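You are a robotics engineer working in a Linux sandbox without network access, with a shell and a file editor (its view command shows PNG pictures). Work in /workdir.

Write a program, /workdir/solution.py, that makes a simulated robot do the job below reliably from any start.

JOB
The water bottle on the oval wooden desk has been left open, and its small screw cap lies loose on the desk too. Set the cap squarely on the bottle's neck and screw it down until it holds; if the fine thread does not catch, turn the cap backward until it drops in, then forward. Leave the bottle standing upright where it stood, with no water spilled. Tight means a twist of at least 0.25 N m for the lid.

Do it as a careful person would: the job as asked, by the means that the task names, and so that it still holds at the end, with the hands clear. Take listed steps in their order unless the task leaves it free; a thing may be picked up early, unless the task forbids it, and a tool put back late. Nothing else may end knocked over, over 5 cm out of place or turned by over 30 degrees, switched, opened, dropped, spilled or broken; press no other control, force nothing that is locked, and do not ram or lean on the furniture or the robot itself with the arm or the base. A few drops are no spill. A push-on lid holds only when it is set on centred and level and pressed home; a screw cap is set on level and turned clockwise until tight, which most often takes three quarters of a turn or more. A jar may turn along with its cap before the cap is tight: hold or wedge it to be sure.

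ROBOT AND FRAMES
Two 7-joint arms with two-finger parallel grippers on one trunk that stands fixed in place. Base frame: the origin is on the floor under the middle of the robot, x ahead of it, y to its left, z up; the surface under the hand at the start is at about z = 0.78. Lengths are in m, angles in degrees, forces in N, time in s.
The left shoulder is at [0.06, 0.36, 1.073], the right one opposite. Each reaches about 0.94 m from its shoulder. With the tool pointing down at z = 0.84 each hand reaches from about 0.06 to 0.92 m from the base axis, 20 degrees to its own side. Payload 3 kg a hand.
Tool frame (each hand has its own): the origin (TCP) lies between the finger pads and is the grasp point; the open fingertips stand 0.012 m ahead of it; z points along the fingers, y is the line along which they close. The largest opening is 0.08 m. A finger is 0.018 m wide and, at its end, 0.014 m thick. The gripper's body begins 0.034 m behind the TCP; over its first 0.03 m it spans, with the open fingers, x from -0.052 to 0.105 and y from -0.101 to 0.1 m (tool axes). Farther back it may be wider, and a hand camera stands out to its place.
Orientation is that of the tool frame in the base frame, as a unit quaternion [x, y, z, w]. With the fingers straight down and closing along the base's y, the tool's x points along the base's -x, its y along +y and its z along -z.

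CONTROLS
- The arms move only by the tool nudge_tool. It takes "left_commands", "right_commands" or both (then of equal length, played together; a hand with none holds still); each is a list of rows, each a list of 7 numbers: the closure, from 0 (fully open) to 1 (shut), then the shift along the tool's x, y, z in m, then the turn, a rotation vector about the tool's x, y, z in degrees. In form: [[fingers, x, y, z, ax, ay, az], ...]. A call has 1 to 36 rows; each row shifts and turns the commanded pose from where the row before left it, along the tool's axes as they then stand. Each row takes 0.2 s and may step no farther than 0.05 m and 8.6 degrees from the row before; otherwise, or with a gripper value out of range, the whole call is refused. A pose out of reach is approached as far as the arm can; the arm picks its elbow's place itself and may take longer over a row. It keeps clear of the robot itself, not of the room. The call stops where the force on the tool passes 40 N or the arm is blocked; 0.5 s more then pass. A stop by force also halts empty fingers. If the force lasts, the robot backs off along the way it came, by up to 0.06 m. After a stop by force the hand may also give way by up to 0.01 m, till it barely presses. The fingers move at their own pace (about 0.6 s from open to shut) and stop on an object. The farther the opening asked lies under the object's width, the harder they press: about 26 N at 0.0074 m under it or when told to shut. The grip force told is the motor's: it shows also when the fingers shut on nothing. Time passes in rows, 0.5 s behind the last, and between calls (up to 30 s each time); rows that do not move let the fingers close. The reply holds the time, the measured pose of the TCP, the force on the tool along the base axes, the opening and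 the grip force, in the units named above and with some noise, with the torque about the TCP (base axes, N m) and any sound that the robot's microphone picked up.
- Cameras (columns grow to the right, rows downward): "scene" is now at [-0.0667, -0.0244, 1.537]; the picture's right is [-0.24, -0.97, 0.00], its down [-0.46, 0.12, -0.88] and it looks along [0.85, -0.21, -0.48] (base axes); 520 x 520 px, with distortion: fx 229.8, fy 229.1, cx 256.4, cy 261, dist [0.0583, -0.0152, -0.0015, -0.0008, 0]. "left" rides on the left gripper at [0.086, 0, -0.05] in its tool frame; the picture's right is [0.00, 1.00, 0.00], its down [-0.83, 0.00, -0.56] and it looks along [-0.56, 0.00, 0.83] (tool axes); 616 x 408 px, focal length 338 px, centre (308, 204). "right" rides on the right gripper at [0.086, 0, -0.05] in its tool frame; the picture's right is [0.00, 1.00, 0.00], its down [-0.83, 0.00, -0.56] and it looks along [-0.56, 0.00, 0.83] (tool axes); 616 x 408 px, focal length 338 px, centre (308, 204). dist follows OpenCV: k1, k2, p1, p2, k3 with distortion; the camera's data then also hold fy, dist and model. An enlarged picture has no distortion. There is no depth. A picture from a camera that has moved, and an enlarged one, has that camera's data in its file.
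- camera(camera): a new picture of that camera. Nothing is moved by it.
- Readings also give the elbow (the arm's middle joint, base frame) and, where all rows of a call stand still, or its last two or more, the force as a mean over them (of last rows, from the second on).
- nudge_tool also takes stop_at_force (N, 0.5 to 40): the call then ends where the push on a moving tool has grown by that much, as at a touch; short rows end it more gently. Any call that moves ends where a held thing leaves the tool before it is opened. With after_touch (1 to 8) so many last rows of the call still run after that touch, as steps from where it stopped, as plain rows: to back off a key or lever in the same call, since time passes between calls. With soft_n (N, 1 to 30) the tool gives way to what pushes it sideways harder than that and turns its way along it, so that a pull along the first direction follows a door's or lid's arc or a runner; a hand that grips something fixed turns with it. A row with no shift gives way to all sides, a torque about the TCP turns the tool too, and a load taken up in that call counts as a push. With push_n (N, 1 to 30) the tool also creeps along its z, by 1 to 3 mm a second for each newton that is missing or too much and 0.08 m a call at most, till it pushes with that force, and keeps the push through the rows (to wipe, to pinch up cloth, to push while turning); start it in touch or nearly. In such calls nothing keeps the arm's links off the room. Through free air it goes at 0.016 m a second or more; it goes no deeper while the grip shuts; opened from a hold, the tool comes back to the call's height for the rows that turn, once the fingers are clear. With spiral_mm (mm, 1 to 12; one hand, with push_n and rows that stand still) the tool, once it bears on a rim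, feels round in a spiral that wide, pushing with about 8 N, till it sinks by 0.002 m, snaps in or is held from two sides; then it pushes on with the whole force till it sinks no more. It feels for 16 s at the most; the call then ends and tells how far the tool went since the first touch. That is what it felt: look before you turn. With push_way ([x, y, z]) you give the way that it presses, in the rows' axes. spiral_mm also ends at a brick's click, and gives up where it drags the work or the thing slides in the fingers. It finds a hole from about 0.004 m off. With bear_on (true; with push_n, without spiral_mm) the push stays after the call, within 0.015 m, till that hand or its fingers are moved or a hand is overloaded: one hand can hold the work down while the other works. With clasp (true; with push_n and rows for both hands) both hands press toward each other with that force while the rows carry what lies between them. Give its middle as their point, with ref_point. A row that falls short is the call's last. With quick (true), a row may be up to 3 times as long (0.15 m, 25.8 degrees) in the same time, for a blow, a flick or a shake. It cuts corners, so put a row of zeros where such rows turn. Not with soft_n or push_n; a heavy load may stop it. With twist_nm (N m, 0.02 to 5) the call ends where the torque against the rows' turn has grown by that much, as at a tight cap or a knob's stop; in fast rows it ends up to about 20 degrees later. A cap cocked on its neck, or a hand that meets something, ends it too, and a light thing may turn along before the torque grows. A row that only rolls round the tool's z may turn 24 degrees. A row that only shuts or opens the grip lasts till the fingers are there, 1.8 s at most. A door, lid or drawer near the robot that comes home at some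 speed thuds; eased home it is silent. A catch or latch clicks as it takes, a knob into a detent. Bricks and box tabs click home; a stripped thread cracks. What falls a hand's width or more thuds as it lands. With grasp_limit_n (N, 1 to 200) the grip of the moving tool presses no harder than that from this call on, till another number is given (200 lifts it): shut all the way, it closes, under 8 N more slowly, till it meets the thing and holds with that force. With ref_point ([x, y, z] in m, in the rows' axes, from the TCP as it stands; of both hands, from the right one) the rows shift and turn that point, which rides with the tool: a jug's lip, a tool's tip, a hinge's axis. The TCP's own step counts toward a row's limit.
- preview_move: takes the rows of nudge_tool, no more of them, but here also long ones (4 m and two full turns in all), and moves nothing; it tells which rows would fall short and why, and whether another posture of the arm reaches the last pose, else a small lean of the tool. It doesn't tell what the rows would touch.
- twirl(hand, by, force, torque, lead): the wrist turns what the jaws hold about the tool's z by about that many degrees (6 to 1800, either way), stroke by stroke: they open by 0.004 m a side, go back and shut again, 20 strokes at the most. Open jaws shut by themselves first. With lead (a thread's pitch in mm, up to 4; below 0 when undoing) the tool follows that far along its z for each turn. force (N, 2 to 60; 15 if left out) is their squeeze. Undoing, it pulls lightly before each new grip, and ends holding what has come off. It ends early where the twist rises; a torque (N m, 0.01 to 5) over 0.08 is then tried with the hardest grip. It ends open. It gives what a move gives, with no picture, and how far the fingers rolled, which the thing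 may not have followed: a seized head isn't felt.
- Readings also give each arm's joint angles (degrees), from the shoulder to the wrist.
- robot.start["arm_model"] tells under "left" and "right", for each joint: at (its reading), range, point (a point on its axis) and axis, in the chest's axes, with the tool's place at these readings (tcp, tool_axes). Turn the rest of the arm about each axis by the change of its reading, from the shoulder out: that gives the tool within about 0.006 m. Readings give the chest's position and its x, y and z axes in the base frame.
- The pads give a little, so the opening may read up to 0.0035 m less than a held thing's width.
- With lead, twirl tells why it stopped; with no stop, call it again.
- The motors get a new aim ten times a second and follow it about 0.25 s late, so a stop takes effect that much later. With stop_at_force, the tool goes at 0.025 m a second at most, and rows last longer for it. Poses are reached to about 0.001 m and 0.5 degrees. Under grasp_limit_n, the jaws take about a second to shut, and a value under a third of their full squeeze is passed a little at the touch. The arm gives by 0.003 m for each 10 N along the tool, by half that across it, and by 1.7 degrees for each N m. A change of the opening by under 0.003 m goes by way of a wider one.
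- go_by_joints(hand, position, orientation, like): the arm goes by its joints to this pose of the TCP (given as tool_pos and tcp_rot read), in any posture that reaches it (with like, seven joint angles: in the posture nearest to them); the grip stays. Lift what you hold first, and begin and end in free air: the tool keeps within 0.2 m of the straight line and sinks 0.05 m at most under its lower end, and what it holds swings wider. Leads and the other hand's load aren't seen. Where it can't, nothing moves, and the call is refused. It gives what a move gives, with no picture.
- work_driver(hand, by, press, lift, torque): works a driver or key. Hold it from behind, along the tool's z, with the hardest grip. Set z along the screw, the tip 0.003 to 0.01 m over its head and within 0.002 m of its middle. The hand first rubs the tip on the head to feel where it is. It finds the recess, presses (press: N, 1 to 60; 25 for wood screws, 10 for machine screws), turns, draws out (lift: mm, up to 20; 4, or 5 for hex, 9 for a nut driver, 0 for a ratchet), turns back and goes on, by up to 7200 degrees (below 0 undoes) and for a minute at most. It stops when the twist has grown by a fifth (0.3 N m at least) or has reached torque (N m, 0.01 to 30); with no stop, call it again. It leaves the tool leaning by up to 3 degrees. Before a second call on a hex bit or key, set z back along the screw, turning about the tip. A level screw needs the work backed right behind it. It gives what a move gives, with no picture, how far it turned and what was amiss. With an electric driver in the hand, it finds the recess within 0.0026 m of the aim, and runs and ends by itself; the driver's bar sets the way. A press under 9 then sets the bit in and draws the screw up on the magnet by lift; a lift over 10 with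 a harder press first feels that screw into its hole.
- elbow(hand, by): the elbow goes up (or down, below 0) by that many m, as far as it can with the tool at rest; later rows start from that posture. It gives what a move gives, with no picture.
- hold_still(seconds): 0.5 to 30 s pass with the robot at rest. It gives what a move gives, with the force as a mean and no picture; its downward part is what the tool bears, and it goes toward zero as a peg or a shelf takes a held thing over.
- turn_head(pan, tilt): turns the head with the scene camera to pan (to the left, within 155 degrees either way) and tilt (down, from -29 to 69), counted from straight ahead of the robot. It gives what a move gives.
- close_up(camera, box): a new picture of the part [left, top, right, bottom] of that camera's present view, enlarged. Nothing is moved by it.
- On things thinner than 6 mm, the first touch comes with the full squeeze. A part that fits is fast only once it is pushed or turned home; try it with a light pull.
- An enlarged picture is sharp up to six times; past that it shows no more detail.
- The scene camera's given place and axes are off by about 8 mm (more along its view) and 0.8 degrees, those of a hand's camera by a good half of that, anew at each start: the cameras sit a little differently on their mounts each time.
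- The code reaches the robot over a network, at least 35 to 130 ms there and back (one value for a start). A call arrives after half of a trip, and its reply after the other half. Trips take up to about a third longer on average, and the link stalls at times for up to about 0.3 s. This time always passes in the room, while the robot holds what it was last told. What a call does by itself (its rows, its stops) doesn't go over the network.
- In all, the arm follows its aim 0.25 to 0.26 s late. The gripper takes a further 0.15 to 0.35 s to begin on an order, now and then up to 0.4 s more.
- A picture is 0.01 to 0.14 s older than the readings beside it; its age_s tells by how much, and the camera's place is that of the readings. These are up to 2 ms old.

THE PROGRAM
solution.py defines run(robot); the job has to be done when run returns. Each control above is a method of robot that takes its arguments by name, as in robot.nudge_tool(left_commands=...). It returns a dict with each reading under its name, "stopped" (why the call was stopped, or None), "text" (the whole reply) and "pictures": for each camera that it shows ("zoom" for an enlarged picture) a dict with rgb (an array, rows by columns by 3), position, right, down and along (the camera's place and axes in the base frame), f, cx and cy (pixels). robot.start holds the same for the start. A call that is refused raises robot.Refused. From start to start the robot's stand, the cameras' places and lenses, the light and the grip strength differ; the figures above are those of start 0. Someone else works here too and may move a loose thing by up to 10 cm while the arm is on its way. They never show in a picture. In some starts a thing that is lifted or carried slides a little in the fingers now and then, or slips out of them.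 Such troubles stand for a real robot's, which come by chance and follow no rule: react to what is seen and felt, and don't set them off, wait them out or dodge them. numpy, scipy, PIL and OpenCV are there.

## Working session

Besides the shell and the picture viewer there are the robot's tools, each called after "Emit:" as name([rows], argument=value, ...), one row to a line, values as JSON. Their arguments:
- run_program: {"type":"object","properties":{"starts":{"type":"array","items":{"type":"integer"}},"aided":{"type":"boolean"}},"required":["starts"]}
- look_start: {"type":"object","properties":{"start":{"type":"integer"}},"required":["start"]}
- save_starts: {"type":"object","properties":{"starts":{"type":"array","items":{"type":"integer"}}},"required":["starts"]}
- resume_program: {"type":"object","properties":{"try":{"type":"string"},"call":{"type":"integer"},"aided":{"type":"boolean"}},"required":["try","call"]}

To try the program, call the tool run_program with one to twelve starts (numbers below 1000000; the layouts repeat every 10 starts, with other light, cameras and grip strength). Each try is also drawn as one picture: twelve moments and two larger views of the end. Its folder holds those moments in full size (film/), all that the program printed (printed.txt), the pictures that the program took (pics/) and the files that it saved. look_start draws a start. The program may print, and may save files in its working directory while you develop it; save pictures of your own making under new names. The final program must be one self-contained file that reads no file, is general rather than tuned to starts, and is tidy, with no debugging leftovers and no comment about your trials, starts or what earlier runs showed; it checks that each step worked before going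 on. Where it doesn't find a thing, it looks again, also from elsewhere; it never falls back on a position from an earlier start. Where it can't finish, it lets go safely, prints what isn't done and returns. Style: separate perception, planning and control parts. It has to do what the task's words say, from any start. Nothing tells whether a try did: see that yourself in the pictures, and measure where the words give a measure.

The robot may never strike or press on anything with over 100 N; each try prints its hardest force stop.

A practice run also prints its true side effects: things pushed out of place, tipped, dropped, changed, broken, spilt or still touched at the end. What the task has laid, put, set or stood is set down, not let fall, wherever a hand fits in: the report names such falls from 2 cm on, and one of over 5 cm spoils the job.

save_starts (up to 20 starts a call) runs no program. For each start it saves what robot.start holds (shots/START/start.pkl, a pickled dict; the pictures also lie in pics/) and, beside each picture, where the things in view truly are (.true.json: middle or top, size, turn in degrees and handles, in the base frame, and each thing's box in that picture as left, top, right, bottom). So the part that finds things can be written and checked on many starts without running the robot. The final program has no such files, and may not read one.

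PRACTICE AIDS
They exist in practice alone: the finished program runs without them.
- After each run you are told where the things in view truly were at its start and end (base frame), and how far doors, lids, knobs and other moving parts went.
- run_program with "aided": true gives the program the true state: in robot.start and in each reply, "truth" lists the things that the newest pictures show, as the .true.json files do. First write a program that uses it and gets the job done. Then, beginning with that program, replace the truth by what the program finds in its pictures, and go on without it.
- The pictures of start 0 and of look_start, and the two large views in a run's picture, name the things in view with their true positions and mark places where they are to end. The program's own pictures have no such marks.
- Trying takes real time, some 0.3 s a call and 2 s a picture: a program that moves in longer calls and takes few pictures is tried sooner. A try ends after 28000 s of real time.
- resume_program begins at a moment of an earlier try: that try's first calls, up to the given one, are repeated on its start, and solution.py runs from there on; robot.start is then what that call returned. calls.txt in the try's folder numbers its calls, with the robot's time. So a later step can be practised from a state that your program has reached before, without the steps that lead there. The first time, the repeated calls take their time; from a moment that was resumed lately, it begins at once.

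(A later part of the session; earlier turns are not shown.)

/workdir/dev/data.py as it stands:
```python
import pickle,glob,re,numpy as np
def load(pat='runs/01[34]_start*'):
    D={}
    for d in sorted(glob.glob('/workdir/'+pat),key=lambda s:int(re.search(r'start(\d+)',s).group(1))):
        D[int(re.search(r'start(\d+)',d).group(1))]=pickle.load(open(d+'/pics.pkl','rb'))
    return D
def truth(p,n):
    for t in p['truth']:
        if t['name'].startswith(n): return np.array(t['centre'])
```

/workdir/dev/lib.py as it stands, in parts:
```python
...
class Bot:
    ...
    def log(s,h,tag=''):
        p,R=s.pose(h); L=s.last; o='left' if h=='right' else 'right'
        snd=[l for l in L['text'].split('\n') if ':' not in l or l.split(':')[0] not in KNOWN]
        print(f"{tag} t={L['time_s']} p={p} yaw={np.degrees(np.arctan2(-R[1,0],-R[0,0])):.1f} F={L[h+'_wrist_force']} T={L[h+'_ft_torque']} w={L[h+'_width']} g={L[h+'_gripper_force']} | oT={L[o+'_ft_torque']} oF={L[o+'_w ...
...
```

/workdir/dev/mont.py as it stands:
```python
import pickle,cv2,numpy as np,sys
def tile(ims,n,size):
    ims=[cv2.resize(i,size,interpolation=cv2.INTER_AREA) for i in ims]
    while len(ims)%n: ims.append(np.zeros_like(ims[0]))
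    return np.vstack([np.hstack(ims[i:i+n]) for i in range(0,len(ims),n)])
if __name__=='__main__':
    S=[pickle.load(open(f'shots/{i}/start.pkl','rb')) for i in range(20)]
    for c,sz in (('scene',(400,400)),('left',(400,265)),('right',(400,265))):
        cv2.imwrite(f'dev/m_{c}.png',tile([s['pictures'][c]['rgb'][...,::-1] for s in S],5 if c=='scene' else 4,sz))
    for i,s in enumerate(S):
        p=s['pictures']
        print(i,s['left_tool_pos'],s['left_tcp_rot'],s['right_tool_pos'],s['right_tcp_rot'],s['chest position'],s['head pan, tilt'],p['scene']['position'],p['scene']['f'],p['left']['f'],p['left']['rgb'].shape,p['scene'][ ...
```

```bash
cd /workdir/dev; cat > perc.py <<'E'
import cv2
import numpy as np
from scipy.ndimage import gaussian_filter1d, map_coordinates
from scipy.optimize import least_squares
from scipy.spatial.transform import Rotation

UP = np.array([0.0, 0.0, 1.0])
CAMERA_PLACE = np.array([0.0862, 0.0, -0.0505])
CAMERA_PITCH = np.radians(34.2)
CAMERA_AXES = np.array([[0.0, 1.0, 0.0],
                        [-np.cos(CAMERA_PITCH), 0.0, -np.sin(CAMERA_PITCH)],
                        [-np.sin(CAMERA_PITCH), 0.0, np.cos(CAMERA_PITCH)]]).T
MOUNT_SPREAD = np.array([0.003, 0.003, 0.006, 0.006, 0.006, 0.006])
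PAD_CORNER = np.array([0.0088, 0.0097, 0.0096])
CAP_OUTLINE = ((0.0158, -0.0058), (0.0151, 0.0062))
RING_OUTLINE = ((0.0155, -0.002), (0.0155, 0.002))

_ANGLES = np.linspace(0, 2 * np.pi, 144, endpoint=False)
CIRCLE = np.c_[np.cos(_ANGLES), np.sin(_ANGLES), np.zeros(len(_ANGLES))]
NORMALS = CIRCLE[::2, :2]


class View:
    def __init__(self, picture, mount):
        self.picture = picture
        given = Rotation.from_matrix(np.c_[picture["right"], picture["down"], picture["along"]]).as_matrix()
        self.tool_axes = given @ CAMERA_AXES.T
        self.tool_place = picture["position"] - self.tool_axes @ CAMERA_PLACE
        self.origin = picture["position"] + given @ mount[:3]
        self.axes = given @ Rotation.from_rotvec(mount[3:]).as_matrix()
        self.focal = picture["f"]
        self.centre = np.array([picture["cx"], picture["cy"]]) - 0.5
        self._tint = None

    @property
    def tint(self):
        if self._tint is None:
            rgb = cv2.GaussianBlur(self.picture["rgb"].astype(np.float32), (0, 0), 0.8)
            self._tint = (rgb[..., 1] - rgb[..., 2]) / (rgb[..., 0] + 6)
        return self._tint

    def project(self, points):
        local = (points - self.origin) @ self.axes
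        return local[..., :2] / np.maximum(local[..., 2:], 1e-6) * self.focal + self.centre

    def shows(self, pixels, margin=2):
        size = np.array(self.picture["rgb"].shape[1::-1])
        return np.all((pixels >= margin) & (pixels <= size - 1 - margin), axis=-1)

    def from_tool(self, points):
        return self.tool_place + points @ self.tool_axes.T


def sample(image, pixels):
    return map_coordinates(image, [pixels[..., 1], pixels[..., 0]], order=1, mode="nearest")


def find_edges(image, pixels, normals, reach):
    steps = np.arange(-reach, reach + 0.01, 0.25)
    line = pixels[:, None] + steps[None, :, None] * normals[:, None]
    across = (normals[:, ::-1] * [1, -1])[:, None]
    profile = np.mean([sample(image, line + k * across) for k in (-1, 0, 1)], axis=0)
    fall = -4 * gaussian_filter1d(profile, 2.5, axis=1, order=1, mode="nearest")
    return pixels + steps[fall.argmax(axis=1), None] * normals, fall.max(axis=1)


def pad_edges(view, opening):
    t = np.linspace(0, 1, 10)[:, None]
    pixels, normals = [], []
    for side in (-1, 1):
        corner = (PAD_CORNER + [0, opening / 2, 0]) * [1, side, 1]
        inward, back = np.array([0, -side, 0]), np.array([0, 0, -1])
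        for way, length, other in ((inward, 0.005, back), (back, 0.014, inward)):
            line = view.project(view.from_tool(corner + way * (0.0015 + length * t)))
            along = line[-1] - line[0]
            normal = np.array([along[1], -along[0]]) / np.linalg.norm(along)
            into_pad = view.project(view.from_tool(corner + 0.003 * other)) - line[0]
            pixels.append(line)
            normals.append(np.tile(-np.sign(normal @ into_pad) * normal, (len(t), 1)))
    return np.vstack(pixels), np.vstack(normals)


def calibrate_mount(picture, opening):
    dark = -np.log(cv2.GaussianBlur(picture["rgb"][..., 0].astype(np.float32), (0, 0), 0.8) + 40)
    pixels, normals = pad_edges(View(picture, np.zeros(6)), opening)
    shifts = np.stack(np.meshgrid(np.arange(-50, 51), np.arange(-40, 41)), axis=-1).reshape(-1, 1, 2)
    edges = []
    for pad in np.split(np.arange(len(pixels)), 2):
        moved = pixels[pad] + shifts
        contrast = sample(dark, moved - 2.5 * normals[pad]) - sample(dark, moved + 2.5 * normals[pad])
        edges.append(moved[np.minimum(*[half.mean(axis=1) for half in np.split(contrast, 2, axis=1)]).argmax()])
    edges, mount = np.vstack(edges), np.zeros(6)

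    def misfit(mount):
        model, normal = pad_edges(View(picture, mount), opening)
        return np.sum((model - edges) * normal, axis=1)

    for reach in (4, 3, None):
        mount = least_squares(lambda m: np.r_[misfit(m), 2 * m / MOUNT_SPREAD], mount,
                              loss="soft_l1", x_scale=MOUNT_SPREAD).x
        if reach:
            edges, _ = find_edges(dark, *pad_edges(View(picture, mount), opening), reach)
    sound = np.mean(np.abs(misfit(mount)) < 1.2) > 0.8 and np.all(np.abs(mount) < 4.5 * MOUNT_SPREAD)
    return mount if sound else None


def outline(view, shape, centre, axes=np.eye(3)):
    rims = np.vstack([centre + (CIRCLE * radius + UP * height) @ axes.T for radius, height in shape])
    pixels = view.project(rims)
    return pixels[(pixels @ NORMALS.T).argmax(axis=0)]


def fit_outline(view, model, guess, spread, reaches=(8, 4, 3), use=None):
    guess, spread = np.asarray(guess, float), np.asarray(spread, float)
    params = guess
    use = np.ones(len(NORMALS), bool) if use is None else use
    for reach in reaches:
        pixels = model(params)
        edges, strength = find_edges(view.tint, pixels, NORMALS, reach)
        good = use & (strength > 0.012) & view.shows(pixels)
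        if good.sum() < 8:
            return params, 0.0

        def misfit(p):
            return np.sum((model(p) - edges) * NORMALS, axis=1)[good]

        params = least_squares(lambda p: np.r_[misfit(p), (p - guess) / spread], params,
                               loss="soft_l1", f_scale=0.7, x_scale=spread).x
    return params, np.sum(np.abs(misfit(params)) < 1.8) / use.sum()


def near_side(view, centre):
    down = view.project(centre - 0.01 * UP) - view.project(centre)
    return NORMALS @ down > -0.3 * np.linalg.norm(down)
E
cat > ev1.py <<'E'
from data import *
import perc; from perc import *
import time
np.set_printoptions(linewidth=200,suppress=True)
D=load(); E=pickle.load(open('E6b.pkl','rb')); MM={}
err=[]
for s,P in D.items():
    t=time.time(); m=calibrate_mount(P[0]['pic'],0.08); t=time.time()-t; MM[s]=m
    C=truth(P[1],'lid')*[1,1,0]+[0,0,0.7865]; row=[]
    for p in P[:6]:
        v=View(p['pic'],m)
        q,sc=fit_outline(v,lambda c:outline(v,CAP_OUTLINE,np.r_[c,C[2]]),C[:2]+0.001,[.02,.02])
        row.append(np.r_[(v.tool_axes.T@np.r_[q-C[:2],0])[:2]*1e3,sc])
    err.append(row)
    print(s,round(t,2),np.round((m-E[s])[:3]*1e3,1),np.round(np.degrees(m-E[s])[3:],2),np.round(row[2],1),np.round(row[4],1),np.round(row[5],1))
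print(np.round(np.mean(err,0),2)); print(np.round(np.std(err,0),2))
pickle.dump(MM,open('MM.pkl','wb'))
bad=0
for i in range(20):
    s=pickle.load(open(f'../shots/{i}/start.pkl','rb'))
    for h in('left','right'):
        m=calibrate_mount(s['pictures'][h],s[h+'_width'])
        if m is None: print('fail',i,h)
        elif h=='right' and i in MM and np.abs(m-MM[i])[:3].max()>0.0005: print(i,np.round((m-MM[i])*1e3,1))
E
python3 ev1.py
```

```text
0 0.33 [-0.8  0.6 -0.4] [0.28 0.18 0.17] [0.9 0.1 1. ] [-0.  -0.4  1. ] [-0.  -0.8  0.9]
2 0.21 [-0.9 -0.  -0.5] [ 0.21  0.41 -0.23] [1.3 0.9 1. ] [0.7 0.1 1. ] [ 0.5 -0.   1. ]
3 0.33 [-1.1  0.1 -1.2] [ 0.1   0.22 -0.04] [ 0.8 -0.3  0.9] [ 0.1 -0.7  0.8] [ 0.1 -0.9  0.9]
4 0.27 [ 0.   0.2 -1.1] [ 0.27 -0.2   0.18] [ 1.9 -0.6  0.9] [ 0.4 -0.6  1. ] [ 0.3 -0.6  0.8]
5 0.26 [-1.1  0.1  1.1] [0.11 0.31 0.35] [0.3 0.7 1. ] [ 0.7 -0.5  1. ] [ 0.3 -0.8  1. ]
6 0.26 [0.2 1.4 1.8] [ 0.65 -0.15  0.38] [ 1.4 -0.1  1. ] [ 0.1 -0.1  1. ] [ 0.2 -0.2  0.9]
7 0.28 [-0.6 -0.8 -1.8] [ 0.06  0.23 -0.18] [ 2.6 -0.5  0.7] [ 1.2 -0.5  0.8] [ 1.  -0.3  0.9]
8 0.35 [-0.6 -0.2 -1.9] [ 0.18 -0.01  0.05] [ 1.8 -1.7  0.6] [ 0.5 -0.8  0.9] [ 0.5 -0.8  0.8]
9 0.32 [ 0.5 -0.   1.8] [0.04 0.02 0.31] [-0.1  1.2  1. ] [0.5 0.5 1. ] [0.8 0.3 0.9]
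10 0.28 [0.4 0.3 1. ] [-0.14 -0.54  0.32] [-1.7 -1.8  0.9] [-0.7 -0.9  1. ] [ 0.1 -0.6  0.9]
11 0.17 [-0.7  0.   0.7] [0.17 0.2  0.29] [0.9 0.4 1. ] [ 0.6 -0.4  1. ] [ 0.7 -0.6  0.9]
12 0.23 [ 0.1  0.2 -0. ] [ 0.01 -0.3   0.17] [-0.5 -1.3  1. ] [-0.2 -0.6  1. ] [ 0.1 -0.6  0.9]
13 0.25 [0.5 1.4 1.9] [ 0.45 -0.29  0.33] [ 0.2 -0.2  1. ] [ 0.1 -0.3  1. ] [-0.1 -0.1  0.9]
14 0.17 [ 0.1 -1.3 -0.3] [-0.46 -0.22  0.23] [-1. -1.  1.] [ 0.5 -0.6  1. ] [ 0.9 -0.5  0.9]
15 0.19 [ 0.4 -0.2 -0.5] [ 0.19 -0.06 -0.07] [ 1.9 -0.1  0.9] [0.7 0.3 1. ] [0.9 0.3 0.9]
16 0.27 [2.4 1.1 1.8] [ 0.45 -0.91  0.46] [ 0.9 -1.1  1. ] [0.3 0.3 1. ] [0.2 0.6 0.9]
17 0.2 [-1.5  0.1 -0.5] [0.38 0.36 0.05] [ 2.4 -0.5  0.9] [ 0.9 -0.8  1. ] [ 0.8 -1.   0.9]
18 0.22 [-0.9 -0.9 -0.3] [-0.1   0.51 -0.1 ] [1.  1.1 1. ] [0.8 0.3 1. ] [ 0.9 -0.1  0.9]
[[ 0.84 -0.14  0.99]
 [ 1.15  0.07  0.99]
 [ 0.84 -0.26  0.94]
 [ 0.5  -0.24  0.96]
 [ 0.41 -0.31  0.96]
 [ 0.45 -0.38  0.9 ]]
[[1.85 2.01 0.03]
 [1.11 0.95 0.02]
 [1.11 0.87 0.1 ]
 [0.59 0.5  0.07]
 [0.43 0.44 0.05]
 [0.35 0.45 0.04]]
```

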